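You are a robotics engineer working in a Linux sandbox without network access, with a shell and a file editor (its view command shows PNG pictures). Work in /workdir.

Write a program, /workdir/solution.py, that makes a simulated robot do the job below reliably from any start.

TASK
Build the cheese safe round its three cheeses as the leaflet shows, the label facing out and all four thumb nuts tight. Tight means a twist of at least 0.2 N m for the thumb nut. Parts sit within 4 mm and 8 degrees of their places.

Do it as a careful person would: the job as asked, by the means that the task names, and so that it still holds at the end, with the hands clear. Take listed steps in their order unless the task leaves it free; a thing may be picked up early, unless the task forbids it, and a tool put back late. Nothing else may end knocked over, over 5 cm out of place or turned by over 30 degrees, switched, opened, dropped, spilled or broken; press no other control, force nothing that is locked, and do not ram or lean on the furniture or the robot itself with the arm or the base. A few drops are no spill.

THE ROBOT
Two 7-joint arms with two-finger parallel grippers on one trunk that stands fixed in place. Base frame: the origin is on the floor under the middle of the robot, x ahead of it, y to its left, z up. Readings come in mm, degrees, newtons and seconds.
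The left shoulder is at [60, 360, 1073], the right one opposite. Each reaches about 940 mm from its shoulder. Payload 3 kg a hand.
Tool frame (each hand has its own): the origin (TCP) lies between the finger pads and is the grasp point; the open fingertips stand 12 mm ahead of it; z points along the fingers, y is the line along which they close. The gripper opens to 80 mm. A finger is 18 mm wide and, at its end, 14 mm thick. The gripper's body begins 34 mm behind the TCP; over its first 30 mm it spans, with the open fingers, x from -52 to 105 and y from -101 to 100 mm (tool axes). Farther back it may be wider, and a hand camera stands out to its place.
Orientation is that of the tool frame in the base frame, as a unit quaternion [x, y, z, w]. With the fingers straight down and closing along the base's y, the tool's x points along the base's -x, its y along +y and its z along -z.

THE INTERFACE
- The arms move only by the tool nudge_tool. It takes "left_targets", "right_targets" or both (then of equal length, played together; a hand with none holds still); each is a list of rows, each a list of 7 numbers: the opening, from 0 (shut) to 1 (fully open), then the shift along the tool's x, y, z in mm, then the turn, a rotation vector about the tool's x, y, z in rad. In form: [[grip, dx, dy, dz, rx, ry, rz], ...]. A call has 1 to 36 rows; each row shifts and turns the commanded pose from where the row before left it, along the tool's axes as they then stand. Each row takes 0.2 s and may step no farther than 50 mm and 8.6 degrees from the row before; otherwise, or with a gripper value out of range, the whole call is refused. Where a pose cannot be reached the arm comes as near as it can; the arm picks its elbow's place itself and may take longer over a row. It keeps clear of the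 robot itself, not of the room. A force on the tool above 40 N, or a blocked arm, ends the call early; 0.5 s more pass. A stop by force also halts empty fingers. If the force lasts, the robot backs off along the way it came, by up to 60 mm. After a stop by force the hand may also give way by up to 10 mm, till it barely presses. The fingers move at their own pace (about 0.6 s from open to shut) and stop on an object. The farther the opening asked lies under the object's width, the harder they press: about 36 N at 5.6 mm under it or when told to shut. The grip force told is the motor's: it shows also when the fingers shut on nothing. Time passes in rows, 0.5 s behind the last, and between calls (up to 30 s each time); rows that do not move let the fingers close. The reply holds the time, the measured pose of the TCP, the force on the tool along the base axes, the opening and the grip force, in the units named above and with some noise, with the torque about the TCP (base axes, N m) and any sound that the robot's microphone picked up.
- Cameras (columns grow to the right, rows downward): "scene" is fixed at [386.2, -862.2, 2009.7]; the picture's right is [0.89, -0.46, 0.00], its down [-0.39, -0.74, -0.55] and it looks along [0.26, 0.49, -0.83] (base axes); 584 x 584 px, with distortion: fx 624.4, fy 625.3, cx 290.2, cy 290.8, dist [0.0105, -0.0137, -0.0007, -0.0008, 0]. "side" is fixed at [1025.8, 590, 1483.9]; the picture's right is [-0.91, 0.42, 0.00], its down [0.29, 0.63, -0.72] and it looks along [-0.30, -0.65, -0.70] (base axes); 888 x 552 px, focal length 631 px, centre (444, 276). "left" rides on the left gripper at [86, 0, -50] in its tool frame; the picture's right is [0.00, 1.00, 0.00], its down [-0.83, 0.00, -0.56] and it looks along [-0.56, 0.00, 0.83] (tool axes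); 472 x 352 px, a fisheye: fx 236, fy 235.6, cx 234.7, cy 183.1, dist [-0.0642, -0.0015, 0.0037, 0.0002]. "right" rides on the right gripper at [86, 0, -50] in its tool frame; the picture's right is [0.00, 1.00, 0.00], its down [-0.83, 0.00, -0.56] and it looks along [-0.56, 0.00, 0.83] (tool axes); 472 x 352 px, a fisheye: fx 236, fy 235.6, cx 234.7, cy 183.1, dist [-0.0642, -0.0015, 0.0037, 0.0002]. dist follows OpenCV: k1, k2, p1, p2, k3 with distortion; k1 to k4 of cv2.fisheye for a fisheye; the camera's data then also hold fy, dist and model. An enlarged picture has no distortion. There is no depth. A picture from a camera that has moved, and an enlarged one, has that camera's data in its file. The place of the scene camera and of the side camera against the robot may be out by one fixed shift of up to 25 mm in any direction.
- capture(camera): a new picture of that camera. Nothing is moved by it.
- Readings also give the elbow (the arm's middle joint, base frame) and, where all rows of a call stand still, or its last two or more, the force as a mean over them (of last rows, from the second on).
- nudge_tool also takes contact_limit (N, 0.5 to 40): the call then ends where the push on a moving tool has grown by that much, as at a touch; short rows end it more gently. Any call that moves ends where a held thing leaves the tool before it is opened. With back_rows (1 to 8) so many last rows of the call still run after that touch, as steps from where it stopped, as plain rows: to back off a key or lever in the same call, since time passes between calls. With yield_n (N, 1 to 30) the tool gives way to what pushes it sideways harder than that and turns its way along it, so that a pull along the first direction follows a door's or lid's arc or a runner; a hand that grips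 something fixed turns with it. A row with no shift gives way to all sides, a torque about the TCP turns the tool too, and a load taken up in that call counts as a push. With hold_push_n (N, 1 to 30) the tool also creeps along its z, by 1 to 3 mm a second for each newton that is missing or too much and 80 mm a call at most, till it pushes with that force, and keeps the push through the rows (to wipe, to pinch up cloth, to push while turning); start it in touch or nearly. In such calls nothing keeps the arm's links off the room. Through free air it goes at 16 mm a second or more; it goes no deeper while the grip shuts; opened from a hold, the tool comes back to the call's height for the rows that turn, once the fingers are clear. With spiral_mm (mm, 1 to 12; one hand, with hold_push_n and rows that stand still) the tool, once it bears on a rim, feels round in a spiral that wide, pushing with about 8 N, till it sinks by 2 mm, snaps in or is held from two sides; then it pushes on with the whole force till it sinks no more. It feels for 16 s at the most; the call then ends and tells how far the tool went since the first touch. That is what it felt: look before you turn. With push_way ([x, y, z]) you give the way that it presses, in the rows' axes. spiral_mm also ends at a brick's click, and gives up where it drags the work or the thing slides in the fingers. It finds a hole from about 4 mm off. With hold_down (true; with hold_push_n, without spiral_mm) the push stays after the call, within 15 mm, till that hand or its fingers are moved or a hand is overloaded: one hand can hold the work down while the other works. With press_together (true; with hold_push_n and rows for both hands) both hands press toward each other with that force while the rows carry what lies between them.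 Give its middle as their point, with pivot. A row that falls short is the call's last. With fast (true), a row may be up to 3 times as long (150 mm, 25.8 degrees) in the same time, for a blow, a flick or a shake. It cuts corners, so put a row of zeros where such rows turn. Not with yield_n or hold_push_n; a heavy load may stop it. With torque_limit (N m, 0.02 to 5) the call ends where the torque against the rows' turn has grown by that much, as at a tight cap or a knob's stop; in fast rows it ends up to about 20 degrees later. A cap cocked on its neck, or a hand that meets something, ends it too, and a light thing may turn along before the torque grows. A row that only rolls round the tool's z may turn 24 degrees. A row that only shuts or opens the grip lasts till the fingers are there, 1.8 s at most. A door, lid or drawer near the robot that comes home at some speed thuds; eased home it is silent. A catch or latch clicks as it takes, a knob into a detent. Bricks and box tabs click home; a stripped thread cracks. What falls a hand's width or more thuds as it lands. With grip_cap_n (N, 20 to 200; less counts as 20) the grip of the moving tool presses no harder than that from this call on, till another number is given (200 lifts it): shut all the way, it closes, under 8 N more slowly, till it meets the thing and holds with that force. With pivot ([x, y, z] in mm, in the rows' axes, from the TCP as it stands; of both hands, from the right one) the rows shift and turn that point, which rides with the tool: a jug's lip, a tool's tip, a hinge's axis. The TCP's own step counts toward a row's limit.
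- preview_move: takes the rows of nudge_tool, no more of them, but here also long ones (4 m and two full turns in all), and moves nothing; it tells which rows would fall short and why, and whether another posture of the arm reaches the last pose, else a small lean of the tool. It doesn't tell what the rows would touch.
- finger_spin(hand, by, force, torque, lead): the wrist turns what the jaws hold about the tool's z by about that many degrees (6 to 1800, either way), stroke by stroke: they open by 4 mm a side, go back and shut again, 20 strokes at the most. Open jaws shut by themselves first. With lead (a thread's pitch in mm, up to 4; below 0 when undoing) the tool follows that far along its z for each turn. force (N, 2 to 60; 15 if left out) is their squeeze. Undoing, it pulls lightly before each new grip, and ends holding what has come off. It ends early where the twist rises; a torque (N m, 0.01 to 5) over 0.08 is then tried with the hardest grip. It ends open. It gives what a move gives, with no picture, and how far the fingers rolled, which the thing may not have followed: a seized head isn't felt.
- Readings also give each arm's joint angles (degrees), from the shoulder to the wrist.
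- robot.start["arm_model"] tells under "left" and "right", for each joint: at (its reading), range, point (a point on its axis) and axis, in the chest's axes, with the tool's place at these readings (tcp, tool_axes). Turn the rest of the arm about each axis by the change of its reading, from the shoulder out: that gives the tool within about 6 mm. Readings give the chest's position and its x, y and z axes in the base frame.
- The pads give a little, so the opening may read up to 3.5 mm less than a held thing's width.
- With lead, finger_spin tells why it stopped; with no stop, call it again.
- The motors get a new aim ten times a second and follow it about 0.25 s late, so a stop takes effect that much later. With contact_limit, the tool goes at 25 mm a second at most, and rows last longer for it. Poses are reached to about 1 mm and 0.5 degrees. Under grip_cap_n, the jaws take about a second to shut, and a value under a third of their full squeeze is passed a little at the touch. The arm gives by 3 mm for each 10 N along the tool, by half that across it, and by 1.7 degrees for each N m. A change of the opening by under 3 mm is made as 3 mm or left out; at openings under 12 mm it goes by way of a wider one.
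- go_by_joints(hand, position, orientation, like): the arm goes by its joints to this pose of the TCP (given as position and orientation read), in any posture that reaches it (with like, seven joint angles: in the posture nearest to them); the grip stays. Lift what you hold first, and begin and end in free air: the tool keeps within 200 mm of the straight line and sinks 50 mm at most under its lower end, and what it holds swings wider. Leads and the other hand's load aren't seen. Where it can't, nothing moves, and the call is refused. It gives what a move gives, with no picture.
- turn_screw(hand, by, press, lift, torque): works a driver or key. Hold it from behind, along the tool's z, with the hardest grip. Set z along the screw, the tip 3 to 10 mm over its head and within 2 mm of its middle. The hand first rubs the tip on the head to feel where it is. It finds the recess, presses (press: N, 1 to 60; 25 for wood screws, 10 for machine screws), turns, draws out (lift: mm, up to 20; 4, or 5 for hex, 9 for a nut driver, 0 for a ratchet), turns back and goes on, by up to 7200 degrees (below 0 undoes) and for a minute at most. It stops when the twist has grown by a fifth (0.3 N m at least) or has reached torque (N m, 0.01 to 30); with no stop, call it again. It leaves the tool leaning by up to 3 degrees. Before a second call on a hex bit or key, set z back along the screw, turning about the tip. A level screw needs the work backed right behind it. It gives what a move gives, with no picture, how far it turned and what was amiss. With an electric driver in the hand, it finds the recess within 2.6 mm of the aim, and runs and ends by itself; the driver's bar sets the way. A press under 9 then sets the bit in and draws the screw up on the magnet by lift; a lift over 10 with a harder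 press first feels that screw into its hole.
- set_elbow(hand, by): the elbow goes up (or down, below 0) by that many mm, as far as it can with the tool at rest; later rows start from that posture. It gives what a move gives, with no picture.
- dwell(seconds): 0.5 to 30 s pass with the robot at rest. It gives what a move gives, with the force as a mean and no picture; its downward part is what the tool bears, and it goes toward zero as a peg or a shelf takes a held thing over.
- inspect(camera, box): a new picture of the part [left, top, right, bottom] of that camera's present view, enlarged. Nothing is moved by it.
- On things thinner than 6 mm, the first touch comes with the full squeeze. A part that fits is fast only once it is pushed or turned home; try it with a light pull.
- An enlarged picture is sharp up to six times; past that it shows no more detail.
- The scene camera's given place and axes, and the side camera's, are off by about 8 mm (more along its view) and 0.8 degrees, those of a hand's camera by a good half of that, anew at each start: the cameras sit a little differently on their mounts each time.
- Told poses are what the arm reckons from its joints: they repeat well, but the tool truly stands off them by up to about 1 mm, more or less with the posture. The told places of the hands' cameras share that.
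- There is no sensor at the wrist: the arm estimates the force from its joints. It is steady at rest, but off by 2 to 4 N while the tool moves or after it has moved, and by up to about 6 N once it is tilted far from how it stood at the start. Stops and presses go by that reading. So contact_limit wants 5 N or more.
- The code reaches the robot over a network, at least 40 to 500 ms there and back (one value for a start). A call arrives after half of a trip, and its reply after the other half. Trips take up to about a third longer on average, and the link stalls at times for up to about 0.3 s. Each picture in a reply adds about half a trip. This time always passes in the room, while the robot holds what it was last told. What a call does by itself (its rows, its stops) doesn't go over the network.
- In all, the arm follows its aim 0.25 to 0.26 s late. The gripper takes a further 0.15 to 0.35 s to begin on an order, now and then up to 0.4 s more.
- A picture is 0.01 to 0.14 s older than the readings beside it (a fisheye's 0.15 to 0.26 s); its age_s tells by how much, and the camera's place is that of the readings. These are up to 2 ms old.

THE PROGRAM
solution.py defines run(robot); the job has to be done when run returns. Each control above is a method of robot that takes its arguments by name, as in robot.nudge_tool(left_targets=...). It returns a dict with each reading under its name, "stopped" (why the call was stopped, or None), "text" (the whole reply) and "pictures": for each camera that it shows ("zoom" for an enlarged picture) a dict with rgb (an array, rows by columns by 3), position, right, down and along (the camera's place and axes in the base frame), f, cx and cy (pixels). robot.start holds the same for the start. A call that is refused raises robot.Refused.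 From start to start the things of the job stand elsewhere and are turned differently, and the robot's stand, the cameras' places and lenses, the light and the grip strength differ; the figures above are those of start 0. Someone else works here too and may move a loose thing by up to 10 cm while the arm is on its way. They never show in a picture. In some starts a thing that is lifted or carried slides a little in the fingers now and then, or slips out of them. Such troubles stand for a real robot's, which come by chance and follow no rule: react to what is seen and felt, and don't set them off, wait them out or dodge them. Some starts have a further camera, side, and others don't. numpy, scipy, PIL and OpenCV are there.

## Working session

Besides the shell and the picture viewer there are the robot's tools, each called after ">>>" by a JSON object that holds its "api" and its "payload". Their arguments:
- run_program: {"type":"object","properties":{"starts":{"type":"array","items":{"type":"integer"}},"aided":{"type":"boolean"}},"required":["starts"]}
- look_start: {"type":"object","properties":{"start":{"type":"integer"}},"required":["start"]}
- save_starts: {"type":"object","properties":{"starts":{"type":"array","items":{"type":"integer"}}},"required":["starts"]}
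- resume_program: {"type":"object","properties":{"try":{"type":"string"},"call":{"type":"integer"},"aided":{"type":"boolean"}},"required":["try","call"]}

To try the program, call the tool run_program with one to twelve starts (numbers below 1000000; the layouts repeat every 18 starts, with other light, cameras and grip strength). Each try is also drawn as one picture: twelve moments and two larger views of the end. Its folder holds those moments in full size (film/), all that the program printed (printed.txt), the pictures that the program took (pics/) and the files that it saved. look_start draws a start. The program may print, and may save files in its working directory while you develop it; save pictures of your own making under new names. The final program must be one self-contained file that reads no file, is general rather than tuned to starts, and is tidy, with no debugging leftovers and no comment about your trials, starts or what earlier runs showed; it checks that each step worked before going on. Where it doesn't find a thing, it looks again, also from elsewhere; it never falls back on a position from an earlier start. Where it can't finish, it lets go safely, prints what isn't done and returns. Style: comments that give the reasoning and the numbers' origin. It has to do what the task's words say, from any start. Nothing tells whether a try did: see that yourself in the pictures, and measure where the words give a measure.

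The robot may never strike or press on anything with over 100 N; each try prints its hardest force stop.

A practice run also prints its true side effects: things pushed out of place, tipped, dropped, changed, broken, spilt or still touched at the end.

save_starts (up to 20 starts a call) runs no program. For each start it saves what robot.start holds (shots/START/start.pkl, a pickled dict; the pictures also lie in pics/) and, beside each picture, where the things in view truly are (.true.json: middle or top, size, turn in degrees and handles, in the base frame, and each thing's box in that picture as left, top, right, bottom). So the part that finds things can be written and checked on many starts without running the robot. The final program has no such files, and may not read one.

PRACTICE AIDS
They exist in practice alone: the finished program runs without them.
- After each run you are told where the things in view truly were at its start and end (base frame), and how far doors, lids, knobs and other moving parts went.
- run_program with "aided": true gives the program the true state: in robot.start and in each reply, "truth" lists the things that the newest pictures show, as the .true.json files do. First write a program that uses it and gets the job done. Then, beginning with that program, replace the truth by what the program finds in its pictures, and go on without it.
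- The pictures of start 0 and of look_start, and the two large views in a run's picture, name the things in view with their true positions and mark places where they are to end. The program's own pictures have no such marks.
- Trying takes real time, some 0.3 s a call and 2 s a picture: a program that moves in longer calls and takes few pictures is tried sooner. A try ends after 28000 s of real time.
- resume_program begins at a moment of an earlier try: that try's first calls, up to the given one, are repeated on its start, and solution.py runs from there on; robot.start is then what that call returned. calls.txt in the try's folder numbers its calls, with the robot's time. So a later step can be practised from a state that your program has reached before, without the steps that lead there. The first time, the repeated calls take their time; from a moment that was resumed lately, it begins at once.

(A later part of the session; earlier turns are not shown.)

>>> {"api": "run_program", "payload": {"starts": [107,108,109,110,111,112,113,114,115,116,117,118]}}

```text
start 107: the program ran to its end; ended at 1348 s after 667 calls; force stops 0; side effects: none; picture: runs/027_start107/film.png
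truly, at the start (base frame, mm): cheese safe base middle [837.0, -76.0, 823.0], turned -82.0 degrees; grooved post middle [616.0, 42.0, 805.0], turned -91.0 degrees; grooved post middle [630.0, 173.0, 805.0], turned 79.0 degrees; grooved post middle [677.0, 172.0, 805.0], turned 26.0 degrees; grooved post middle [686.0, 273.0, 805.0], turned -163.0 degrees; slatted rack middle [644.0, -438.0, 754.0], turned -78.0 degrees; goat cheese middle [639.0, -208.0, 763.0], turned -85.0 degrees; ashed cheese middle [646.0, -283.0, 772.0], turned -85.0 degrees; washed cheese middle [632.0, -134.0, 766.0], turned -85.0 degrees; long gauze panel middle [864.0, 318.0, 810.0], turned -21.0 degrees; short gauze panel middle [845.0, 269.0, 810.0], turned -21.0 degrees; short gauze panel middle [827.0, 221.0, 810.0], turned -21.0 degrees; labelled gauze panel middle [806.0, 167.0, 810.0], turned -21.0 degrees; cheese safe roof middle [866.0, -411.0, 757.0], turned -83.0 degrees; thumb nut middle [620.0, 87.0, 749.0], turned -99.0 degrees; thumb nut middle [619.0, -5.0, 749.0], turned -120.0 degrees
truly, at the end (base frame, mm): cheese safe base middle [667.0, -464.0, 823.0], turned -91.0 degrees; grooved post middle [736.0, -560.0, 819.0], turned 89.0 degrees; grooved post middle [739.0, -371.0, 819.0], turned 178.0 degrees; grooved post middle [595.0, -559.0, 819.0], turned -1.0 degrees; grooved post middle [598.0, -368.0, 819.0], turned -91.0 degrees; slatted rack middle [666.0, -466.0, 768.0], turned -91.0 degrees; goat cheese middle [668.0, -414.0, 780.0], turned -91.0 degrees; ashed cheese middle [668.0, -465.0, 789.0], turned -91.0 degrees; washed cheese middle [666.0, -519.0, 783.0], turned -91.0 degrees; long gauze panel middle [737.0, -465.0, 822.0], turned -91.0 degrees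; short gauze panel middle [668.0, -369.0, 822.0], turned 179.0 degrees; short gauze panel middle [666.0, -560.0, 822.0], turned 179.0 degrees; labelled gauze panel middle [591.0, -465.0, 822.0], turned -91.0 degrees; cheese safe roof middle [667.0, -465.0, 901.0], turned -91.0 degrees; thumb nut middle [596.0, -558.0, 903.0], turned -33.0 degrees; thumb nut middle [739.0, -371.0, 903.0], turned -19.0 degrees
The cheese safe is built.

start 108: the program ran to its end; ended at 1205 s after 620 calls; force stops 0; side effects: none; picture: runs/027_start108/film.png
truly, at the start (base frame, mm): cheese safe base middle [801.0, -130.0, 823.0], turned -88.0 degrees; grooved post middle [770.0, 196.0, 805.0], turned -58.0 degrees; grooved post middle [627.0, 131.0, 805.0], turned 57.0 degrees; grooved post middle [747.0, 125.0, 805.0], turned -6.0 degrees; grooved post middle [639.0, 236.0, 805.0], turned -154.0 degrees; slatted rack middle [616.0, -448.0, 754.0], turned -92.0 degrees; goat cheese middle [641.0, -193.0, 763.0], turned -89.0 degrees; ashed cheese middle [642.0, -268.0, 772.0], turned -89.0 degrees; washed cheese middle [639.0, -118.0, 766.0], turned -89.0 degrees; long gauze panel middle [864.0, 286.0, 810.0], turned 9.0 degrees; short gauze panel middle [872.0, 235.0, 810.0], turned 9.0 degrees; short gauze panel middle [880.0, 184.0, 810.0], turned 9.0 degrees; labelled gauze panel middle [888.0, 127.0, 810.0], turned 9.0 degrees; cheese safe roof middle [832.0, -442.0, 757.0], turned -101.0 degrees; thumb nut middle [620.0, -21.0, 749.0], turned -112.0 degrees; thumb nut middle [599.0, 32.0, 749.0], turned -76.0 degrees
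truly, at the end (base frame, mm): cheese safe base middle [684.0, -451.0, 823.0], turned -95.0 degrees; grooved post middle [605.0, -540.0, 819.0], turned -5.0 degrees; grooved post middle [745.0, -552.0, 819.0], turned 85.0 degrees; grooved post middle [762.0, -362.0, 819.0], turned 173.0 degrees; grooved post middle [622.0, -349.0, 819.0], turned -94.0 degrees; slatted rack middle [683.0, -451.0, 768.0], turned -95.0 degrees; goat cheese middle [689.0, -400.0, 780.0], turned -95.0 degrees; ashed cheese middle [685.0, -449.0, 789.0], turned -96.0 degrees; washed cheese middle [680.0, -504.0, 783.0], turned -95.0 degrees; long gauze panel middle [753.0, -458.0, 822.0], turned -95.0 degrees; short gauze panel middle [675.0, -545.0, 822.0], turned 175.0 degrees; short gauze panel middle [692.0, -355.0, 822.0], turned 175.0 degrees; labelled gauze panel middle [608.0, -444.0, 822.0], turned -95.0 degrees; cheese safe roof middle [684.0, -452.0, 901.0], turned -95.0 degrees; thumb nut middle [745.0, -552.0, 903.0], turned -34.0 degrees; thumb nut middle [622.0, -350.0, 903.0], turned 22.0 degrees
Starting the step again: the fingers stopped at 0 mm, not on the nut.
Starting the step again: the nut isn't where it was.
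The cheese safe is built.

start 109: the program ran to its end; ended at 1293 s after 639 calls; force stops 0; side effects: none; picture: runs/027_start109/film.png
truly, at the start (base frame, mm): cheese safe base middle [798.0, -55.0, 823.0], turned -90.0 degrees; grooved post middle [616.0, 107.0, 805.0], turned -80.0 degrees; grooved post middle [681.0, 173.0, 805.0], turned 122.0 degrees; grooved post middle [631.0, 244.0, 805.0], turned -39.0 degrees; grooved post middle [694.0, 360.0, 805.0], turned 169.0 degrees; slatted rack middle [645.0, -477.0, 754.0], turned -111.0 degrees; goat cheese middle [621.0, -172.0, 763.0], turned -88.0 degrees; ashed cheese middle [624.0, -247.0, 772.0], turned -88.0 degrees; washed cheese middle [618.0, -97.0, 766.0], turned -88.0 degrees; long gauze panel middle [863.0, 317.0, 810.0], turned -20.0 degrees; short gauze panel middle [845.0, 268.0, 810.0], turned -20.0 degrees; short gauze panel middle [828.0, 219.0, 810.0], turned -20.0 degrees; labelled gauze panel middle [808.0, 164.0, 810.0], turned -20.0 degrees; cheese safe roof middle [851.0, -362.0, 757.0], turned -77.0 degrees; thumb nut middle [596.0, -27.0, 749.0], turned -92.0 degrees; thumb nut middle [590.0, 47.0, 749.0], turned -59.0 degrees
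truly, at the end (base frame, mm): cheese safe base middle [689.0, -437.0, 823.0], turned -93.0 degrees; grooved post middle [755.0, -535.0, 819.0], turned 88.0 degrees; grooved post middle [763.0, -346.0, 819.0], turned 179.0 degrees; grooved post middle [614.0, -530.0, 819.0], turned -3.0 degrees; grooved post middle [622.0, -338.0, 819.0], turned -92.0 degrees; slatted rack middle [688.0, -438.0, 768.0], turned -92.0 degrees; goat cheese middle [692.0, -387.0, 780.0], turned -93.0 degrees; ashed cheese middle [689.0, -437.0, 789.0], turned -93.0 degrees; washed cheese middle [687.0, -490.0, 783.0], turned -93.0 degrees; long gauze panel middle [760.0, -440.0, 822.0], turned -92.0 degrees; short gauze panel middle [693.0, -343.0, 822.0], turned 177.0 degrees; short gauze panel middle [685.0, -533.0, 822.0], turned 177.0 degrees; labelled gauze panel middle [612.0, -435.0, 822.0], turned -93.0 degrees; cheese safe roof middle [689.0, -437.0, 901.0], turned -93.0 degrees; thumb nut middle [754.0, -535.0, 903.0], turned -5.0 degrees; thumb nut middle [623.0, -339.0, 903.0], turned 28.0 degrees
Starting the step again: the fingers stopped at 0 mm, not on the rack.
Starting the step again: the rack isn't where it was.
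The cheese safe is built.

start 110: the program ran to its end; ended at 1104 s after 606 calls; force stops 0; side effects: none; picture: runs/027_start110/film.png
truly, at the start (base frame, mm): cheese safe base middle [817.0, -90.0, 823.0], turned -93.0 degrees; grooved post middle [682.0, 125.0, 805.0], turned -95.0 degrees; grooved post middle [719.0, 208.0, 805.0], turned 103.0 degrees; grooved post middle [605.0, 259.0, 805.0], turned 19.0 degrees; grooved post middle [773.0, 374.0, 805.0], turned 141.0 degrees; slatted rack middle [644.0, -400.0, 754.0], turned -90.0 degrees; goat cheese middle [621.0, -164.0, 763.0], turned -96.0 degrees; ashed cheese middle [613.0, -239.0, 772.0], turned -96.0 degrees; washed cheese middle [629.0, -90.0, 766.0], turned -96.0 degrees; long gauze panel middle [881.0, 273.0, 810.0], turned -25.0 degrees; short gauze panel middle [859.0, 226.0, 810.0], turned -25.0 degrees; short gauze panel middle [838.0, 178.0, 810.0], turned -25.0 degrees; labelled gauze panel middle [814.0, 126.0, 810.0], turned -25.0 degrees; cheese safe roof middle [839.0, -368.0, 757.0], turned -74.0 degrees; thumb nut middle [612.0, -1.0, 749.0], turned -82.0 degrees; thumb nut middle [594.0, 101.0, 749.0], turned -92.0 degrees
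truly, at the end (base frame, mm): cheese safe base middle [678.0, -432.0, 823.0], turned -96.0 degrees; grooved post middle [738.0, -534.0, 819.0], turned 85.0 degrees; grooved post middle [757.0, -345.0, 819.0], turned 174.0 degrees; grooved post middle [598.0, -520.0, 819.0], turned -6.0 degrees; grooved post middle [618.0, -330.0, 819.0], turned -97.0 degrees; slatted rack middle [677.0, -433.0, 768.0], turned -96.0 degrees; goat cheese middle [684.0, -381.0, 780.0], turned -97.0 degrees; ashed cheese middle [679.0, -431.0, 789.0], turned -96.0 degrees; washed cheese middle [674.0, -485.0, 783.0], turned -96.0 degrees; long gauze panel middle [747.0, -439.0, 822.0], turned -96.0 degrees; short gauze panel middle [688.0, -338.0, 822.0], turned 174.0 degrees; short gauze panel middle [668.0, -527.0, 822.0], turned 174.0 degrees; labelled gauze panel middle [602.0, -425.0, 822.0], turned -96.0 degrees; cheese safe roof middle [678.0, -432.0, 901.0], turned -96.0 degrees; thumb nut middle [758.0, -345.0, 903.0], turned 17.0 degrees; thumb nut middle [618.0, -330.0, 903.0], turned -6.0 degrees
Starting the step again: the ashed cheese doesn't sit right.
The cheese safe is built.

start 111: the program ran to its end; ended at 1282 s after 613 calls; force stops 0; side effects: none; picture: runs/027_start111/film.png
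truly, at the start (base frame, mm): cheese safe base middle [839.0, -75.0, 823.0], turned -70.0 degrees; grooved post middle [593.0, 106.0, 805.0], turned -66.0 degrees; grooved post middle [704.0, 159.0, 805.0], turned 63.0 degrees; grooved post middle [590.0, 171.0, 805.0], turned -11.0 degrees; grooved post middle [675.0, 240.0, 805.0], turned 156.0 degrees; slatted rack middle [659.0, -440.0, 754.0], turned -94.0 degrees; goat cheese middle [619.0, -204.0, 763.0], turned -96.0 degrees; ashed cheese middle [611.0, -279.0, 772.0], turned -96.0 degrees; washed cheese middle [626.0, -130.0, 766.0], turned -96.0 degrees; long gauze panel middle [833.0, 321.0, 810.0], turned 4.0 degrees; short gauze panel middle [837.0, 269.0, 810.0], turned 4.0 degrees; short gauze panel middle [841.0, 217.0, 810.0], turned 4.0 degrees; labelled gauze panel middle [845.0, 160.0, 810.0], turned 4.0 degrees; cheese safe roof middle [851.0, -442.0, 757.0], turned -104.0 degrees; thumb nut middle [604.0, 0.0, 749.0], turned -58.0 degrees; thumb nut middle [593.0, -51.0, 749.0], turned -67.0 degrees
truly, at the end (base frame, mm): cheese safe base middle [677.0, -453.0, 823.0], turned -93.0 degrees; grooved post middle [743.0, -552.0, 819.0], turned 87.0 degrees; grooved post middle [604.0, -545.0, 819.0], turned -4.0 degrees; grooved post middle [752.0, -361.0, 819.0], turned 176.0 degrees; grooved post middle [612.0, -354.0, 819.0], turned -93.0 degrees; slatted rack middle [676.0, -454.0, 768.0], turned -93.0 degrees; goat cheese middle [680.0, -402.0, 780.0], turned -93.0 degrees; ashed cheese middle [679.0, -452.0, 789.0], turned -93.0 degrees; washed cheese middle [676.0, -506.0, 783.0], turned -93.0 degrees; long gauze panel middle [748.0, -457.0, 822.0], turned -93.0 degrees; short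 gauze panel middle [673.0, -549.0, 822.0], turned 177.0 degrees; short gauze panel middle [683.0, -357.0, 822.0], turned 177.0 degrees; labelled gauze panel middle [602.0, -449.0, 822.0], turned -92.0 degrees; cheese safe roof middle [678.0, -453.0, 901.0], turned -93.0 degrees; thumb nut middle [603.0, -545.0, 903.0], turned 22.0 degrees; thumb nut middle [743.0, -551.0, 903.0], turned 0.0 degrees
The cheese safe is built.

start 112: the program ran to its end; ended at 1491 s after 710 calls; force stops 0; side effects: none; picture: runs/027_start112/film.png
truly, at the start (base frame, mm): cheese safe base middle [819.0, -106.0, 823.0], turned -85.0 degrees; grooved post middle [667.0, 81.0, 805.0], turned -71.0 degrees; grooved post middle [643.0, 143.0, 805.0], turned 111.0 degrees; grooved post middle [595.0, 253.0, 805.0], turned -18.0 degrees; grooved post middle [603.0, 200.0, 805.0], turned 175.0 degrees; slatted rack middle [632.0, -469.0, 754.0], turned -81.0 degrees; goat cheese middle [655.0, -180.0, 763.0], turned -93.0 degrees; ashed cheese middle [651.0, -255.0, 772.0], turned -93.0 degrees; washed cheese middle [660.0, -105.0, 766.0], turned -93.0 degrees; long gauze panel middle [799.0, 309.0, 810.0], turned 32.0 degrees; short gauze panel middle [827.0, 265.0, 810.0], turned 32.0 degrees; short gauze panel middle [855.0, 221.0, 810.0], turned 32.0 degrees; labelled gauze panel middle [885.0, 172.0, 810.0], turned 32.0 degrees; cheese safe roof middle [845.0, -432.0, 757.0], turned -73.0 degrees; thumb nut middle [624.0, -1.0, 749.0], turned -89.0 degrees; thumb nut middle [589.0, 94.0, 749.0], turned -68.0 degrees
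truly, at the end (base frame, mm): cheese safe base middle [673.0, -441.0, 823.0], turned -91.0 degrees; grooved post middle [741.0, -538.0, 819.0], turned 88.0 degrees; grooved post middle [746.0, -347.0, 819.0], turned 179.0 degrees; grooved post middle [605.0, -344.0, 819.0], turned -90.0 degrees; grooved post middle [601.0, -534.0, 819.0], turned -2.0 degrees; slatted rack middle [672.0, -442.0, 768.0], turned -91.0 degrees; goat cheese middle [676.0, -389.0, 780.0], turned -91.0 degrees; ashed cheese middle [675.0, -440.0, 789.0], turned -92.0 degrees; washed cheese middle [673.0, -494.0, 783.0], turned -91.0 degrees; long gauze panel middle [744.0, -443.0, 822.0], turned -92.0 degrees; short gauze panel middle [676.0, -346.0, 822.0], turned 179.0 degrees; labelled gauze panel middle [598.0, -439.0, 822.0], turned -91.0 degrees; cheese safe roof middle [674.0, -440.0, 901.0], turned -91.0 degrees; thumb nut middle [745.0, -347.0, 903.0], turned 11.0 degrees; thumb nut middle [605.0, -344.0, 903.0], turned 13.0 degrees; thumb nut middle [741.0, -537.0, 903.0], turned -38.0 degrees
Starting the step again: stopped in row 11 (right hand): the held thing left the tool; the commanded pose is now the measured one.
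Starting the step again: stopped in row 7 (right hand): the held thing left the tool; the commanded pose is now the measured one.
The cheese safe is built.

start 113: the program ran to its end; ended at 1281 s after 702 calls; force stops 0; side effects: none; picture: runs/027_start113/film.png
truly, at the start (base frame, mm): cheese safe base middle [812.0, -137.0, 823.0], turned -98.0 degrees; grooved post middle [653.0, 123.0, 805.0], turned -115.0 degrees; grooved post middle [687.0, 187.0, 805.0], turned 81.0 degrees; grooved post middle [738.0, 275.0, 805.0], turned 11.0 degrees; grooved post middle [741.0, 352.0, 805.0], turned -152.0 degrees; slatted rack middle [648.0, -477.0, 754.0], turned -103.0 degrees; goat cheese middle [631.0, -170.0, 763.0], turned -95.0 degrees; ashed cheese middle [624.0, -245.0, 772.0], turned -95.0 degrees; washed cheese middle [638.0, -95.0, 766.0], turned -95.0 degrees; long gauze panel middle [850.0, 229.0, 810.0], turned 25.0 degrees; short gauze panel middle [872.0, 182.0, 810.0], turned 25.0 degrees; short gauze panel middle [894.0, 135.0, 810.0], turned 25.0 degrees; labelled gauze panel middle [918.0, 82.0, 810.0], turned 25.0 degrees; cheese safe roof middle [845.0, -411.0, 757.0], turned -85.0 degrees; thumb nut middle [622.0, -15.0, 749.0], turned -64.0 degrees; thumb nut middle [735.0, 132.0, 749.0], turned -107.0 degrees
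truly, at the end (base frame, mm): cheese safe base middle [676.0, -437.0, 823.0], turned -89.0 degrees; grooved post middle [747.0, -531.0, 819.0], turned 89.0 degrees; grooved post middle [745.0, -342.0, 819.0], turned -180.0 degrees; grooved post middle [607.0, -534.0, 819.0], turned 0.0 degrees; grooved post middle [605.0, -344.0, 819.0], turned -89.0 degrees; slatted rack middle [675.0, -439.0, 768.0], turned -89.0 degrees; goat cheese middle [675.0, -387.0, 780.0], turned -89.0 degrees; ashed cheese middle [676.0, -436.0, 789.0], turned -89.0 degrees; washed cheese middle [677.0, -490.0, 783.0], turned -89.0 degrees; long gauze panel middle [747.0, -437.0, 822.0], turned -89.0 degrees; short gauze panel middle [677.0, -532.0, 822.0], turned -179.0 degrees; short gauze panel middle [675.0, -343.0, 822.0], turned -179.0 degrees; labelled gauze panel middle [600.0, -440.0, 822.0], turned -90.0 degrees; cheese safe roof middle [676.0, -438.0, 901.0], turned -89.0 degrees; thumb nut middle [748.0, -531.0, 903.0], turned 24.0 degrees; thumb nut middle [605.0, -343.0, 903.0], turned -68.0 degrees
Starting the step again: the short panel hangs askew in the fingers.
Starting the step again: the short panel hangs askew in the fingers.
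The cheese safe is built.

start 114: the program ran to its end; ended at 1230 s after 665 calls; force stops 0; side effects: none; picture: runs/027_start114/film.png
truly, at the start (base frame, mm): cheese safe base middle [824.0, -131.0, 823.0], turned -87.0 degrees; grooved post middle [712.0, 135.0, 805.0], turned -74.0 degrees; grooved post middle [691.0, 53.0, 805.0], turned 99.0 degrees; grooved post middle [635.0, 211.0, 805.0], turned -34.0 degrees; grooved post middle [701.0, 199.0, 805.0], turned 171.0 degrees; slatted rack middle [628.0, -454.0, 754.0], turned -93.0 degrees; goat cheese middle [616.0, -191.0, 763.0], turned -85.0 degrees; ashed cheese middle [623.0, -266.0, 772.0], turned -85.0 degrees; washed cheese middle [610.0, -117.0, 766.0], turned -85.0 degrees; long gauze panel middle [817.0, 318.0, 810.0], turned 17.0 degrees; short gauze panel middle [832.0, 269.0, 810.0], turned 17.0 degrees; short gauze panel middle [847.0, 219.0, 810.0], turned 17.0 degrees; labelled gauze panel middle [864.0, 164.0, 810.0], turned 17.0 degrees; cheese safe roof middle [813.0, -411.0, 757.0], turned -92.0 degrees; thumb nut middle [610.0, -42.0, 749.0], turned -96.0 degrees; thumb nut middle [604.0, 111.0, 749.0], turned -70.0 degrees
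truly, at the end (base frame, mm): cheese safe base middle [678.0, -449.0, 823.0], turned -94.0 degrees; grooved post middle [754.0, -359.0, 819.0], turned 176.0 degrees; grooved post middle [742.0, -549.0, 819.0], turned 86.0 degrees; grooved post middle [613.0, -350.0, 819.0], turned -93.0 degrees; grooved post middle [602.0, -541.0, 819.0], turned -3.0 degrees; slatted rack middle [677.0, -450.0, 768.0], turned -94.0 degrees; goat cheese middle [682.0, -398.0, 780.0], turned -94.0 degrees; ashed cheese middle [677.0, -449.0, 789.0], turned -94.0 degrees; washed cheese middle [675.0, -503.0, 783.0], turned -94.0 degrees; long gauze panel middle [748.0, -455.0, 822.0], turned -94.0 degrees; short gauze panel middle [672.0, -546.0, 822.0], turned 176.0 degrees; short gauze panel middle [683.0, -354.0, 822.0], turned 176.0 degrees; labelled gauze panel middle [602.0, -445.0, 822.0], turned -94.0 degrees; cheese safe roof middle [679.0, -449.0, 901.0], turned -94.0 degrees; thumb nut middle [742.0, -549.0, 903.0], turned -24.0 degrees; thumb nut middle [602.0, -540.0, 903.0], turned -2.0 degrees
The cheese safe is built.

start 115: the program ran to its end; ended at 1283 s after 619 calls; force stops 0; side effects: none; picture: runs/027_start115/film.png
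truly, at the start (base frame, mm): cheese safe base middle [831.0, -126.0, 823.0], turned -101.0 degrees; grooved post middle [713.0, 174.0, 805.0], turned -86.0 degrees; grooved post middle [649.0, 151.0, 805.0], turned 59.0 degrees; grooved post middle [591.0, 162.0, 805.0], turned 6.0 degrees; grooved post middle [643.0, 203.0, 805.0], turned -177.0 degrees; slatted rack middle [643.0, -426.0, 754.0], turned -103.0 degrees; goat cheese middle [638.0, -188.0, 763.0], turned -96.0 degrees; ashed cheese middle [630.0, -262.0, 772.0], turned -96.0 degrees; washed cheese middle [645.0, -113.0, 766.0], turned -96.0 degrees; long gauze panel middle [804.0, 275.0, 810.0], turned 0.0 degrees; short gauze panel middle [804.0, 223.0, 810.0], turned 0.0 degrees; short gauze panel middle [804.0, 171.0, 810.0], turned 0.0 degrees; labelled gauze panel middle [804.0, 114.0, 810.0], turned 0.0 degrees; cheese safe roof middle [837.0, -430.0, 757.0], turned -89.0 degrees; thumb nut middle [585.0, -22.0, 749.0], turned -75.0 degrees; thumb nut middle [595.0, 83.0, 749.0], turned -104.0 degrees
truly, at the end (base frame, mm): cheese safe base middle [674.0, -446.0, 823.0], turned -92.0 degrees; grooved post middle [601.0, -540.0, 819.0], turned -2.0 degrees; grooved post middle [742.0, -544.0, 819.0], turned 88.0 degrees; grooved post middle [747.0, -353.0, 819.0], turned 179.0 degrees; grooved post middle [606.0, -349.0, 819.0], turned -93.0 degrees; slatted rack middle [673.0, -448.0, 768.0], turned -92.0 degrees; goat cheese middle [676.0, -395.0, 780.0], turned -92.0 degrees; ashed cheese middle [675.0, -446.0, 789.0], turned -92.0 degrees; washed cheese middle [672.0, -500.0, 783.0], turned -92.0 degrees; long gauze panel middle [744.0, -448.0, 822.0], turned -92.0 degrees;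 short gauze panel middle [671.0, -542.0, 822.0], turned 178.0 degrees; short gauze panel middle [677.0, -351.0, 822.0], turned 179.0 degrees; labelled gauze panel middle [598.0, -444.0, 822.0], turned -91.0 degrees; cheese safe roof middle [674.0, -447.0, 901.0], turned -92.0 degrees; thumb nut middle [741.0, -543.0, 903.0], turned 27.0 degrees; thumb nut middle [607.0, -349.0, 903.0], turned -18.0 degrees
The cheese safe is built.

start 116: the program ran to its end; ended at 1578 s after 721 calls; force stops 1, the hardest at 40 N; side effects: none; picture: runs/027_start116/film.png
truly, at the start (base frame, mm): cheese safe base middle [827.0, -99.0, 823.0], turned -71.0 degrees; grooved post middle [651.0, 107.0, 805.0], turned -83.0 degrees; grooved post middle [633.0, 183.0, 805.0], turned 66.0 degrees; grooved post middle [627.0, 242.0, 805.0], turned 12.0 degrees; grooved post middle [674.0, 325.0, 805.0], turned 151.0 degrees; slatted rack middle [655.0, -430.0, 754.0], turned -90.0 degrees; goat cheese middle [637.0, -212.0, 763.0], turned -86.0 degrees; ashed cheese middle [642.0, -287.0, 772.0], turned -86.0 degrees; washed cheese middle [632.0, -137.0, 766.0], turned -86.0 degrees; long gauze panel middle [855.0, 282.0, 810.0], turned -24.0 degrees; short gauze panel middle [834.0, 234.0, 810.0], turned -24.0 degrees; short gauze panel middle [812.0, 187.0, 810.0], turned -24.0 degrees; labelled gauze panel middle [789.0, 134.0, 810.0], turned -24.0 degrees; cheese safe roof middle [819.0, -386.0, 757.0], turned -86.0 degrees; thumb nut middle [593.0, -20.0, 749.0], turned -83.0 degrees; thumb nut middle [597.0, 92.0, 749.0], turned -93.0 degrees
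truly, at the end (base frame, mm): cheese safe base middle [674.0, -457.0, 823.0], turned -94.0 degrees; grooved post middle [736.0, -558.0, 819.0], turned 86.0 degrees; grooved post middle [751.0, -369.0, 819.0], turned 176.0 degrees; grooved post middle [596.0, -547.0, 819.0], turned -4.0 degrees; grooved post middle [612.0, -357.0, 819.0], turned -98.0 degrees; slatted rack middle [673.0, -458.0, 768.0], turned -94.0 degrees; goat cheese middle [678.0, -407.0, 780.0], turned -94.0 degrees; ashed cheese middle [674.0, -457.0, 789.0], turned -95.0 degrees; washed cheese middle [670.0, -510.0, 783.0], turned -95.0 degrees; long gauze panel middle [743.0, -463.0, 822.0], turned -95.0 degrees; short gauze panel middle [589.0, 26.0, 743.0], turned 148.0 degrees; short gauze panel middle [666.0, -552.0, 822.0], turned 175.0 degrees; labelled gauze panel middle [789.0, 134.0, 810.0], turned -24.0 degrees; cheese safe roof middle [680.0, -690.0, 757.0], turned -180.0 degrees; thumb nut middle [629.0, 170.0, 749.0], turned -129.0 degrees; thumb nut middle [600.0, 200.0, 749.0], turned -63.0 degrees
Starting the step again: a washed cheese is not to be seen.
Starting the step again: a washed cheese is not to be seen.
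Starting the step again: a washed cheese is not to be seen.
Starting the step again: a washed cheese is not to be seen.
Starting the step again: a washed cheese is not to be seen.
Starting the step again: a washed cheese is not to be seen.
Starting the step again: stopped in row 14 (left hand): the held thing left the tool; the commanded pose is now the measured one.
Starting the step again: the short panel sticks on its way down.
Starting the step again: stopped in row 15 (right hand): the held thing left the tool; the commanded pose is now the measured one.
Giving up at 'short panel': the short panel is not to be found. Not done: short panel, labelled panel, roof, nut 1, nut 2, nut 3, nut 4.

start 117: the program ran to its end; ended at 1163 s after 599 calls; force stops 0; side effects: none; picture: runs/027_start117/film.png
truly, at the start (base frame, mm): cheese safe base middle [810.0, -119.0, 823.0], turned -98.0 degrees; grooved post middle [618.0, 139.0, 805.0], turned -91.0 degrees; grooved post middle [673.0, 153.0, 805.0], turned 86.0 degrees; grooved post middle [727.0, 292.0, 805.0], turned 28.0 degrees; grooved post middle [641.0, 232.0, 805.0], turned 156.0 degrees; slatted rack middle [643.0, -438.0, 754.0], turned -88.0 degrees; goat cheese middle [640.0, -212.0, 763.0], turned -91.0 degrees; ashed cheese middle [639.0, -287.0, 772.0], turned -91.0 degrees; washed cheese middle [642.0, -137.0, 766.0], turned -91.0 degrees; long gauze panel middle [822.0, 243.0, 810.0], turned 6.0 degrees; short gauze panel middle [828.0, 192.0, 810.0], turned 6.0 degrees; short gauze panel middle [833.0, 140.0, 810.0], turned 6.0 degrees; labelled gauze panel middle [839.0, 83.0, 810.0], turned 6.0 degrees; cheese safe roof middle [827.0, -438.0, 757.0], turned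 -91.0 degrees; thumb nut middle [626.0, -8.0, 749.0], turned -108.0 degrees; thumb nut middle [613.0, 90.0, 749.0], turned -89.0 degrees
truly, at the end (base frame, mm): cheese safe base middle [671.0, -459.0, 823.0], turned -89.0 degrees; grooved post middle [742.0, -554.0, 819.0], turned 91.0 degrees; grooved post middle [740.0, -364.0, 819.0], turned 180.0 degrees; grooved post middle [599.0, -365.0, 819.0], turned -90.0 degrees; grooved post middle [601.0, -555.0, 819.0], turned 1.0 degrees; slatted rack middle [669.0, -460.0, 768.0], turned -89.0 degrees; goat cheese middle [670.0, -409.0, 780.0], turned -90.0 degrees; ashed cheese middle [672.0, -458.0, 789.0], turned -89.0 degrees; washed cheese middle [671.0, -513.0, 783.0], turned -89.0 degrees; long gauze panel middle [740.0, -460.0, 822.0], turned -89.0 degrees; short gauze panel middle [672.0, -554.0, 822.0], turned -180.0 degrees; short gauze panel middle [669.0, -365.0, 822.0], turned -180.0 degrees; labelled gauze panel middle [594.0, -460.0, 822.0], turned -89.0 degrees; cheese safe roof middle [670.0, -460.0, 901.0], turned -89.0 degrees; thumb nut middle [740.0, -364.0, 903.0], turned -6.0 degrees; thumb nut middle [600.0, -365.0, 903.0], turned -3.0 degrees
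The cheese safe is built.

start 118: the program ran to its end; ended at 1186 s after 620 calls; force stops 0; side effects: none; picture: runs/027_start118/film.png
truly, at the start (base frame, mm): cheese safe base middle [840.0, -112.0, 823.0], turned -103.0 degrees; grooved post middle [600.0, 92.0, 805.0], turned -84.0 degrees; grooved post middle [658.0, 126.0, 805.0], turned 111.0 degrees; grooved post middle [629.0, 209.0, 805.0], turned -32.0 degrees; grooved post middle [581.0, 312.0, 805.0], turned 175.0 degrees; slatted rack middle [630.0, -471.0, 754.0], turned -102.0 degrees; goat cheese middle [650.0, -181.0, 763.0], turned -87.0 degrees; ashed cheese middle [654.0, -256.0, 772.0], turned -87.0 degrees; washed cheese middle [646.0, -106.0, 766.0], turned -87.0 degrees; long gauze panel middle [809.0, 296.0, 810.0], turned -1.0 degrees; short gauze panel middle [808.0, 244.0, 810.0], turned -1.0 degrees; short gauze panel middle [808.0, 192.0, 810.0], turned -1.0 degrees; labelled gauze panel middle [807.0, 134.0, 810.0], turned -1.0 degrees; cheese safe roof middle [825.0, -435.0, 757.0], turned -98.0 degrees; thumb nut middle [735.0, 80.0, 749.0], turned -73.0 degrees; thumb nut middle [593.0, 14.0, 749.0], turned -59.0 degrees
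truly, at the end (base frame, mm): cheese safe base middle [673.0, -444.0, 823.0], turned -93.0 degrees; grooved post middle [738.0, -543.0, 819.0], turned 85.0 degrees; grooved post middle [749.0, -353.0, 819.0], turned 177.0 degrees; grooved post middle [597.0, -536.0, 819.0], turned -3.0 degrees; grooved post middle [609.0, -345.0, 819.0], turned -93.0 degrees; slatted rack middle [672.0, -445.0, 768.0], turned -93.0 degrees; goat cheese middle [677.0, -394.0, 780.0], turned -93.0 degrees; ashed cheese middle [675.0, -444.0, 789.0], turned -94.0 degrees; washed cheese middle [671.0, -497.0, 783.0], turned -93.0 degrees; long gauze panel middle [744.0, -449.0, 822.0], turned -93.0 degrees; short gauze panel middle [668.0, -539.0, 822.0], turned 177.0 degrees; short gauze panel middle [679.0, -349.0, 822.0], turned 177.0 degrees; labelled gauze panel middle [598.0, -440.0, 822.0], turned -93.0 degrees; cheese safe roof middle [674.0, -445.0, 901.0], turned -93.0 degrees; thumb nut middle [609.0, -345.0, 903.0], turned 71.0 degrees; thumb nut middle [749.0, -353.0, 903.0], turned 40.0 degrees
The cheese safe is built.
```

```bash
cd /workdir
ls runs/027_start116 | head; ls runs/027_start116/pics | wc -l; wc -l runs/027_start116/calls.txt; tail -60 runs/027_start116/calls.txt | cut -c1-220
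```

```text
calls.txt
film
film.png
pics
printed.txt
solution.py
566
721 runs/027_start116/calls.txt
662 1385.8 s capture
663 1389.8 s nudge_tool
664 1390.3 s capture
665 1391.0 s capture
666 1395.1 s nudge_tool
667 1395.6 s capture
668 1396.3 s capture
669 1411.5 s nudge_tool
670 1411.9 s inspect
671 1415.9 s nudge_tool
672 1416.4 s inspect
673 1420.4 s nudge_tool
674 1420.9 s inspect
675 1435.7 s nudge_tool
676 1436.2 s inspect
677 1440.3 s nudge_tool
678 1440.7 s inspect
679 1444.8 s nudge_tool
680 1445.2 s inspect
681 1451.4 s nudge_tool
682 1451.9 s capture
683 1455.9 s nudge_tool
684 1456.4 s capture
685 1460.4 s nudge_tool
686 1460.9 s capture
687 1470.4 s nudge_tool
688 1474.5 s nudge_tool
689 1475.0 s inspect
690 1479.0 s nudge_tool
691 1479.5 s inspect
692 1483.6 s nudge_tool
693 1484.1 s inspect
694 1492.1 s nudge_tool
695 1492.6 s inspect
696 1496.6 s nudge_tool
697 1497.1 s inspect
698 1501.1 s nudge_tool
699 1501.6 s inspect
700 1506.2 s nudge_tool
701 1506.8 s inspect
702 1510.8 s nudge_tool
703 1511.2 s inspect
704 1515.3 s nudge_tool
705 1515.8 s inspect
706 1522.8 s nudge_tool
707 1523.3 s capture
708 1523.9 s capture
709 1527.4 s nudge_tool
710 1530.3 s nudge_tool
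711 1530.8 s capture
712 1531.6 s capture
713 1535.6 s nudge_tool
714 1536.1 s capture
715 1536.8 s capture
716 1540.9 s nudge_tool
717 1541.4 s capture
718 1542.1 s capture
719 1571.2 s nudge_tool
720 1573.8 s nudge_tool
721 1577.9 s nudge_tool
```

View /workdir/runs/027_start116/film.png

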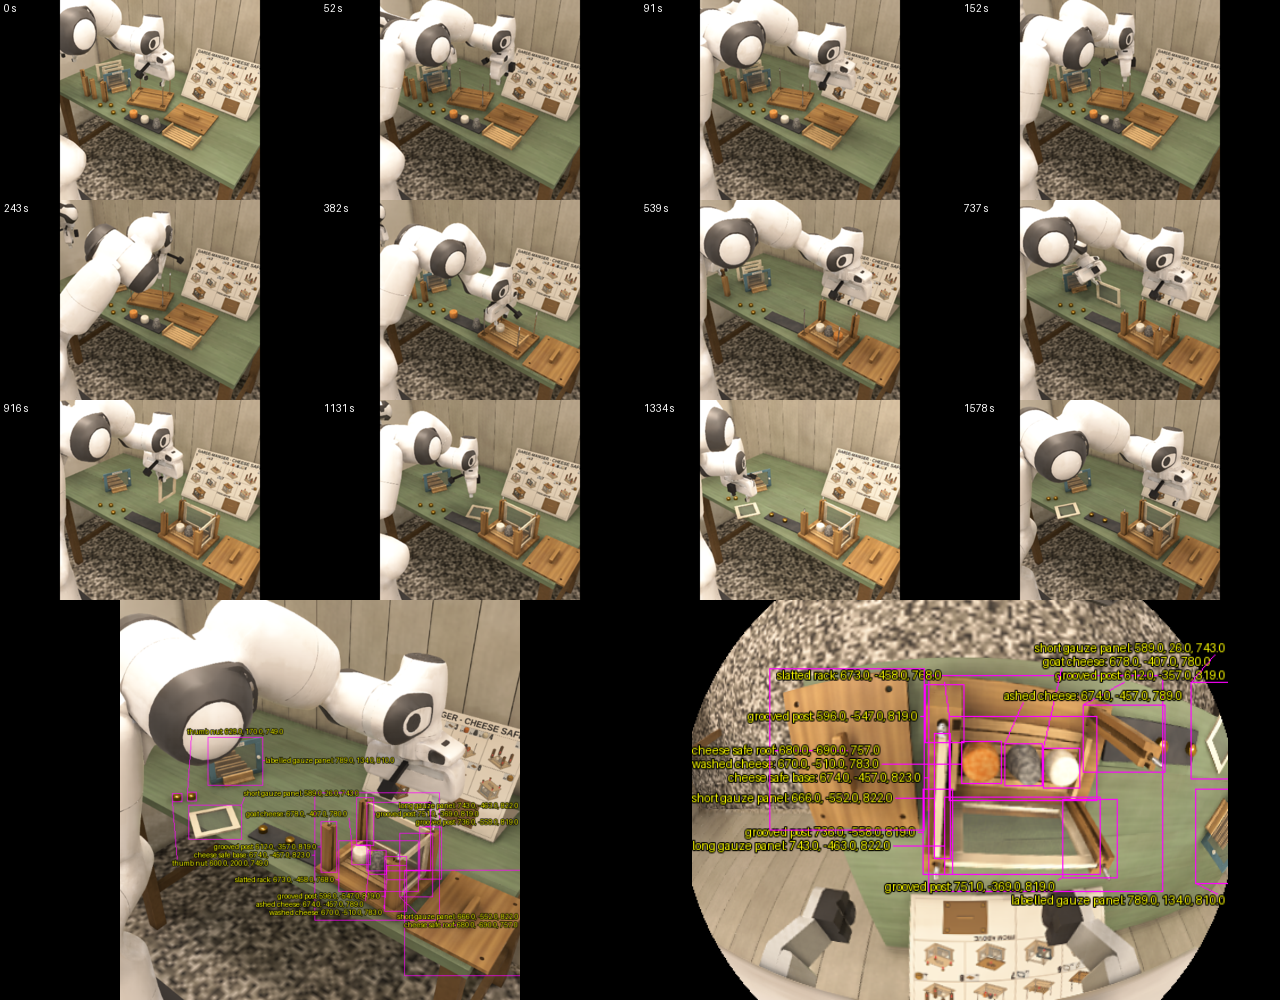

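View /workdir/runs/027_start112/film.png

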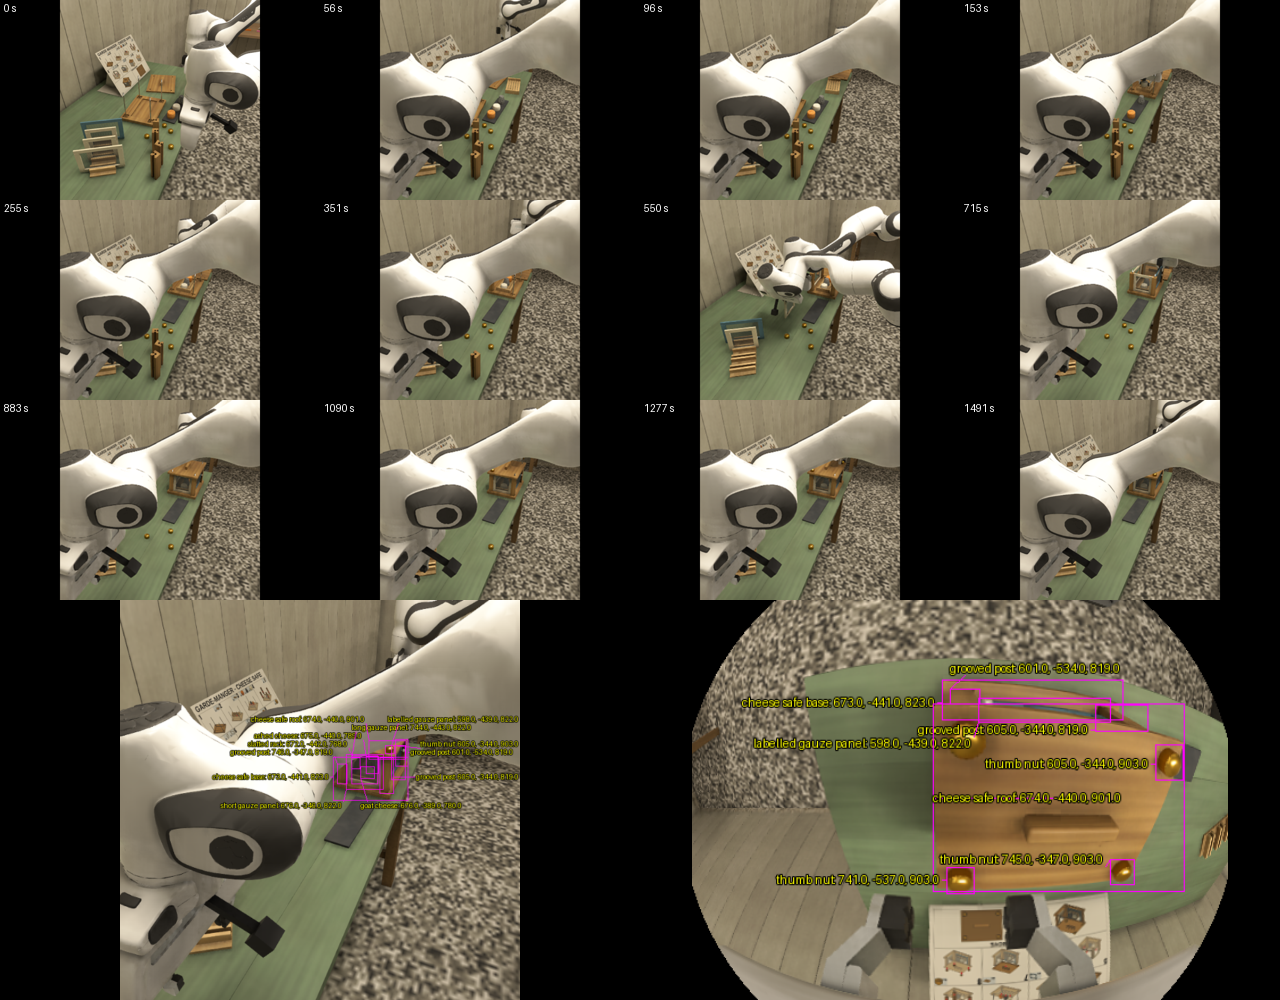

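```bash
cd /workdir && wc -l dev/*.py && grep -n "^def \|^class \|    def " dev/bench.py dev/builder.py dev/finder.py | cut -c1-150
```

```text
   218 dev/arms.py
   465 dev/bench.py
    27 dev/bik.py
    16 dev/build.py
  1037 dev/builder.py
    51 dev/devtools.py
    30 dev/e1.py
    42 dev/e2.py
    15 dev/e3.py
    28 dev/e4.py
    20 dev/e5.py
    43 dev/e6.py
    20 dev/e7.py
    33 dev/e8.py
     9 dev/ed.py
    27 dev/f1.py
    14 dev/f2.py
   151 dev/fake.py
   346 dev/finder.py
   112 dev/geo.py
    22 dev/ik.py
    56 dev/lib0.py
     9 dev/load.py
     9 dev/m1.py
    23 dev/m2.py
    33 dev/m3.py
    17 dev/m4.py
    17 dev/m5.py
    65 dev/meas.py
    13 dev/mont.py
     7 dev/pics.py
    23 dev/rec.py
   175 dev/routes.py
    24 dev/rs.py
   279 dev/shapes.py
     6 dev/t1.py
    12 dev/t2.py
     6 dev/t3.py
    18 dev/t4.py
    19 dev/t5.py
    17 dev/t6.py
    12 dev/t7.py
    22 dev/unused.py
    26 dev/v1.py
    31 dev/v2.py
    39 dev/v3.py
    25 dev/v4.py
    13 dev/v5.py
   420 dev/vision.py
   105 dev/wrapdev.py
     6 dev/x1.py
    52 dev/x2.py
    17 dev/x3.py
   139 dev/x4.py
   139 dev/x4t.py
    84 dev/x5.py
    85 dev/x5g.py
    28 dev/x6.py
  4797 total
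dev/bench.py:7:class Failure(Exception):
dev/bench.py:11:def freedom(part):
dev/bench.py:32:class Grip:
dev/bench.py:38:    def __init__(self, pose, width, depth, hover=45.0, drawback=0.0, settled=None, shut=0.0, margin=6.5):
dev/bench.py:43:    def lined_up(self, held):
dev/bench.py:48:class Bench(Rig):
dev/bench.py:49:    def __init__(self, robot):
dev/bench.py:54:    def all_of(self, *kinds):
dev/bench.py:58:    def base(self):
dev/bench.py:61:    def built(self):
dev/bench.py:64:    def pose_of(self, part):
dev/bench.py:67:    def in_room(self, arm=None):
dev/bench.py:71:    def on_base(self, part):
dev/bench.py:74:    def in_stand(self, part):
dev/bench.py:78:    def cloud(self, without=()):
dev/bench.py:82:    def follow(self, leader):
dev/bench.py:89:    def look(self, arm, part, sigma=None, least=0.45):
dev/bench.py:105:    def way(self, arm, goal, cloud):
dev/bench.py:121:    def travel(self, arm, goal, opening=None, make_room=True):
dev/bench.py:131:    def travel_all(self, goals, settle):
dev/bench.py:139:    def checked_way(self, arm, goal, cloud):
dev/bench.py:161:    def feel(self, arm, goal, limit=7.0, step=5.0):
dev/bench.py:169:    def take_posture(self, arm, posture=UPRIGHT, slack=45):
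dev/bench.py:176:    def set_opening(self, arm, opening):
dev/bench.py:182:    def rate_grips(self, arm, part, grips):
dev/bench.py:198:    def best_grip(self, arm, part, grips):
dev/bench.py:201:    def approach(self, arm, part, grips):
dev/bench.py:218:    def reach_round(self, arm, part, grip):
dev/bench.py:225:    def has_shut_on(self, arm, grip):
dev/bench.py:229:    def close_on(self, arm, part, grip):
dev/bench.py:240:    def take(self, arm, part, grips):
dev/bench.py:254:    def leave(self, arm):
dev/bench.py:259:    def let_go(self, arm):
dev/bench.py:265:    def lift(self, arm, height):
dev/bench.py:268:    def tool_for(self, arm, pose, height=0.0):
dev/bench.py:272:    def touch_down(self, arm, pose):
dev/bench.py:283:    def put_down(self, arm, pose):
dev/bench.py:293:    def view_of_held(self, arm):
dev/bench.py:296:    def check_hold(self, arm, sigma=None):
dev/bench.py:304:    def against_table(self, arm, tool):
dev/bench.py:314:    def best_lie(self, arm):
dev/bench.py:329:    def free_spots(self, arm, keep_clear):
dev/bench.py:333:        def awkwardness(pose):
dev/bench.py:360:    def free_spot(self, arm, keep_clear=np.zeros((0, 3)), suits=lambda pose: True):
dev/bench.py:370:    def lookout(self, arm, pose):
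dev/bench.py:381:    def views_round(self, part, close):
dev/bench.py:392:    def look_from(self, stances):
dev/bench.py:396:    def search(self, part):
dev/bench.py:420:    def find_lost(self):
dev/bench.py:425:    def withdraw(self, arm, least=0):
dev/bench.py:427:        def room(pose):
dev/bench.py:436:    def get_clear(self):
dev/bench.py:451:    def stand_down(self):
dev/builder.py:12:def roof_grips():
dev/builder.py:20:def rim_grips():
dev/builder.py:27:def rack_grips():
dev/builder.py:33:def cheese_grips(kind):
dev/builder.py:43:def post_grips():
dev/builder.py:48:def corner_grips(panel):
dev/builder.py:57:def rail_grip(panel, end, inward=42):
dev/builder.py:62:def nut_grips():
dev/builder.py:68:class Makeshift(Grip):
dev/builder.py:74:def handy(arm, part, grips):
dev/builder.py:81:def post_makeshifts(post):
dev/builder.py:94:def round_makeshifts(part):
dev/builder.py:114:def panel_makeshifts(panel):
dev/builder.py:123:def makeshift_grips(part):
dev/builder.py:128:def pressing_grips(part, shut):
dev/builder.py:182:def edge_goal(panel, props):
dev/builder.py:193:    def to_edge(carried, yaws):
dev/builder.py:198:    def off_props(carried, yaws):
dev/builder.py:204:def reach_goal(arm, grips, things=np.zeros((0, 3))):
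dev/builder.py:206:    def goal_cost(carried, yaws):
dev/builder.py:214:def cost_after(moves, part, goal_cost):
dev/builder.py:219:class Builder(Bench):
dev/builder.py:220:    def __init__(self, robot):
dev/builder.py:228:    def steps(self):
dev/builder.py:239:    def carry_out(self, step):
dev/builder.py:262:    def take_stock(self, doubt_base=False):
dev/builder.py:271:    def find(self, kind, views, count=1, foot=0.0):
dev/builder.py:285:    def find_boards(self, views):
dev/builder.py:294:    def find_plain_panels(self, views):
dev/builder.py:305:    def survey(self):
dev/builder.py:337:    def park_roof(self):
dev/builder.py:348:    def slide_base(self, handle, grips, goal_cost):
dev/builder.py:352:        def plan(grip):
dev/builder.py:374:    def rack_seat(self, grip, spare):
dev/builder.py:379:    def fetch_base(self):
dev/builder.py:392:    def loose(self, kind):
dev/builder.py:395:    def top_board(self):
dev/builder.py:399:    def check_base(self, arm):
dev/builder.py:413:    def surroundings(self, part, movable=()):
dev/builder.py:427:    def plan_drag(self, part, goal_cost, movable):
dev/builder.py:446:    def clear_way(self, part, goal_cost):
dev/builder.py:464:    def drag(self, part, goal_cost):
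dev/builder.py:480:    def way_to_take(self, parts, grips):
dev/builder.py:483:        def makeshifts(parts):
dev/builder.py:495:    def halfway_spot(self, arm, kind, grips):
dev/builder.py:498:        def suits(pose):
dev/builder.py:508:    def fetch(self, kind, grips):
dev/builder.py:532:    def bring_over(self, seat, height, see_hold=True, see_base=True):
dev/builder.py:546:    def lower(self, goal):
dev/builder.py:555:    def ease_in(self, target, above, below, may_swing):
dev/builder.py:573:    def see_seated(self, part, seat, viewpoint):
dev/builder.py:590:    def release(self, seat):
dev/builder.py:598:    def fit_rack(self):
dev/builder.py:617:    def slide_to_work(self):
dev/builder.py:620:        def spare_reach(carried):
dev/builder.py:623:        def goal_cost(carried, yaws):
dev/builder.py:637:    def set_cheese(self, kind):
dev/builder.py:643:        def cost(seat):
dev/builder.py:654:    def check_cheeses(self):
dev/builder.py:667:    def set_post(self, rod):
dev/builder.py:678:    def stir_in(self, target):
dev/builder.py:692:    def hand_over_pose(self, yaw):
dev/builder.py:706:    def hand_over(self, panel):
dev/builder.py:739:    def take_panel(self, panel):
dev/builder.py:741:        def is_handy(arm, grip):
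dev/builder.py:775:    def regrip(self, panel):
dev/builder.py:794:    def fetch_panel(self, kind):
dev/builder.py:814:    def check_panel_hold(self):
dev/builder.py:829:    def wall(self, rods, seen=False):
dev/builder.py:843:    def tool_at_wall(self, wall, along, depth, rise=0.0, near=0.0, far=0.0):
dev/builder.py:851:    def enter_grooves(self, rods, aside):
dev/builder.py:873:    def set_panel(self, kind, rods):
dev/builder.py:878:        def drawback(rods):
dev/builder.py:909:    def set_roof(self):
dev/builder.py:928:    def is_on_rod(self, nut, rod):
dev/builder.py:932:    def find_rod(self, rod):
dev/builder.py:943:    def start_nut(self, rod):
dev/builder.py:969:    def stroke(self, nut, shut, degrees=STROKE, step=23.9):
dev/builder.py:986:    def felt_twist(self, nut):
dev/builder.py:999:    def set_nut(self, rod):
dev/builder.py:1026:def run(robot):
dev/finder.py:23:def tone(rgb):
dev/finder.py:29:def learn_table_tone(view):
dev/finder.py:37:def likeness(view, rgb, colour):
dev/finder.py:45:class Overhead:
dev/finder.py:49:    def __init__(self, views, height, low, high, pitch, colour):
dev/finder.py:76:def top_face(shape, attitude):
dev/finder.py:94:def candidates(views, shape, low, high, count, attitude=np.eye(4)):
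dev/finder.py:112:    def at(points, yaw, among):
dev/finder.py:130:class Stencil:
dev/finder.py:134:    def __init__(self, shape, views):
dev/finder.py:143:    def shades(self, points):
dev/finder.py:151:    def refined(self, pose):
dev/finder.py:163:def panel_places(shape, views, area, others):
dev/finder.py:188:def nearest_turn(pose, yaw, period):
dev/finder.py:193:def sighting(view, part):
dev/finder.py:209:def calibrate(traces):
dev/finder.py:226:def best_views(part, views, count=3):
dev/finder.py:228:    def size(view):
dev/finder.py:234:def overlaps(part, others):
dev/finder.py:249:def ground_at(place, others):
dev/finder.py:259:def ways_to_rest(guess, others):
dev/finder.py:287:def make_out(guess, views, others, cargo):
dev/finder.py:301:def likely_places(part, views, area, others, cargo):
dev/finder.py:325:def bluntness(views, panel):
dev/finder.py:338:def oriented(found, last, views):
```

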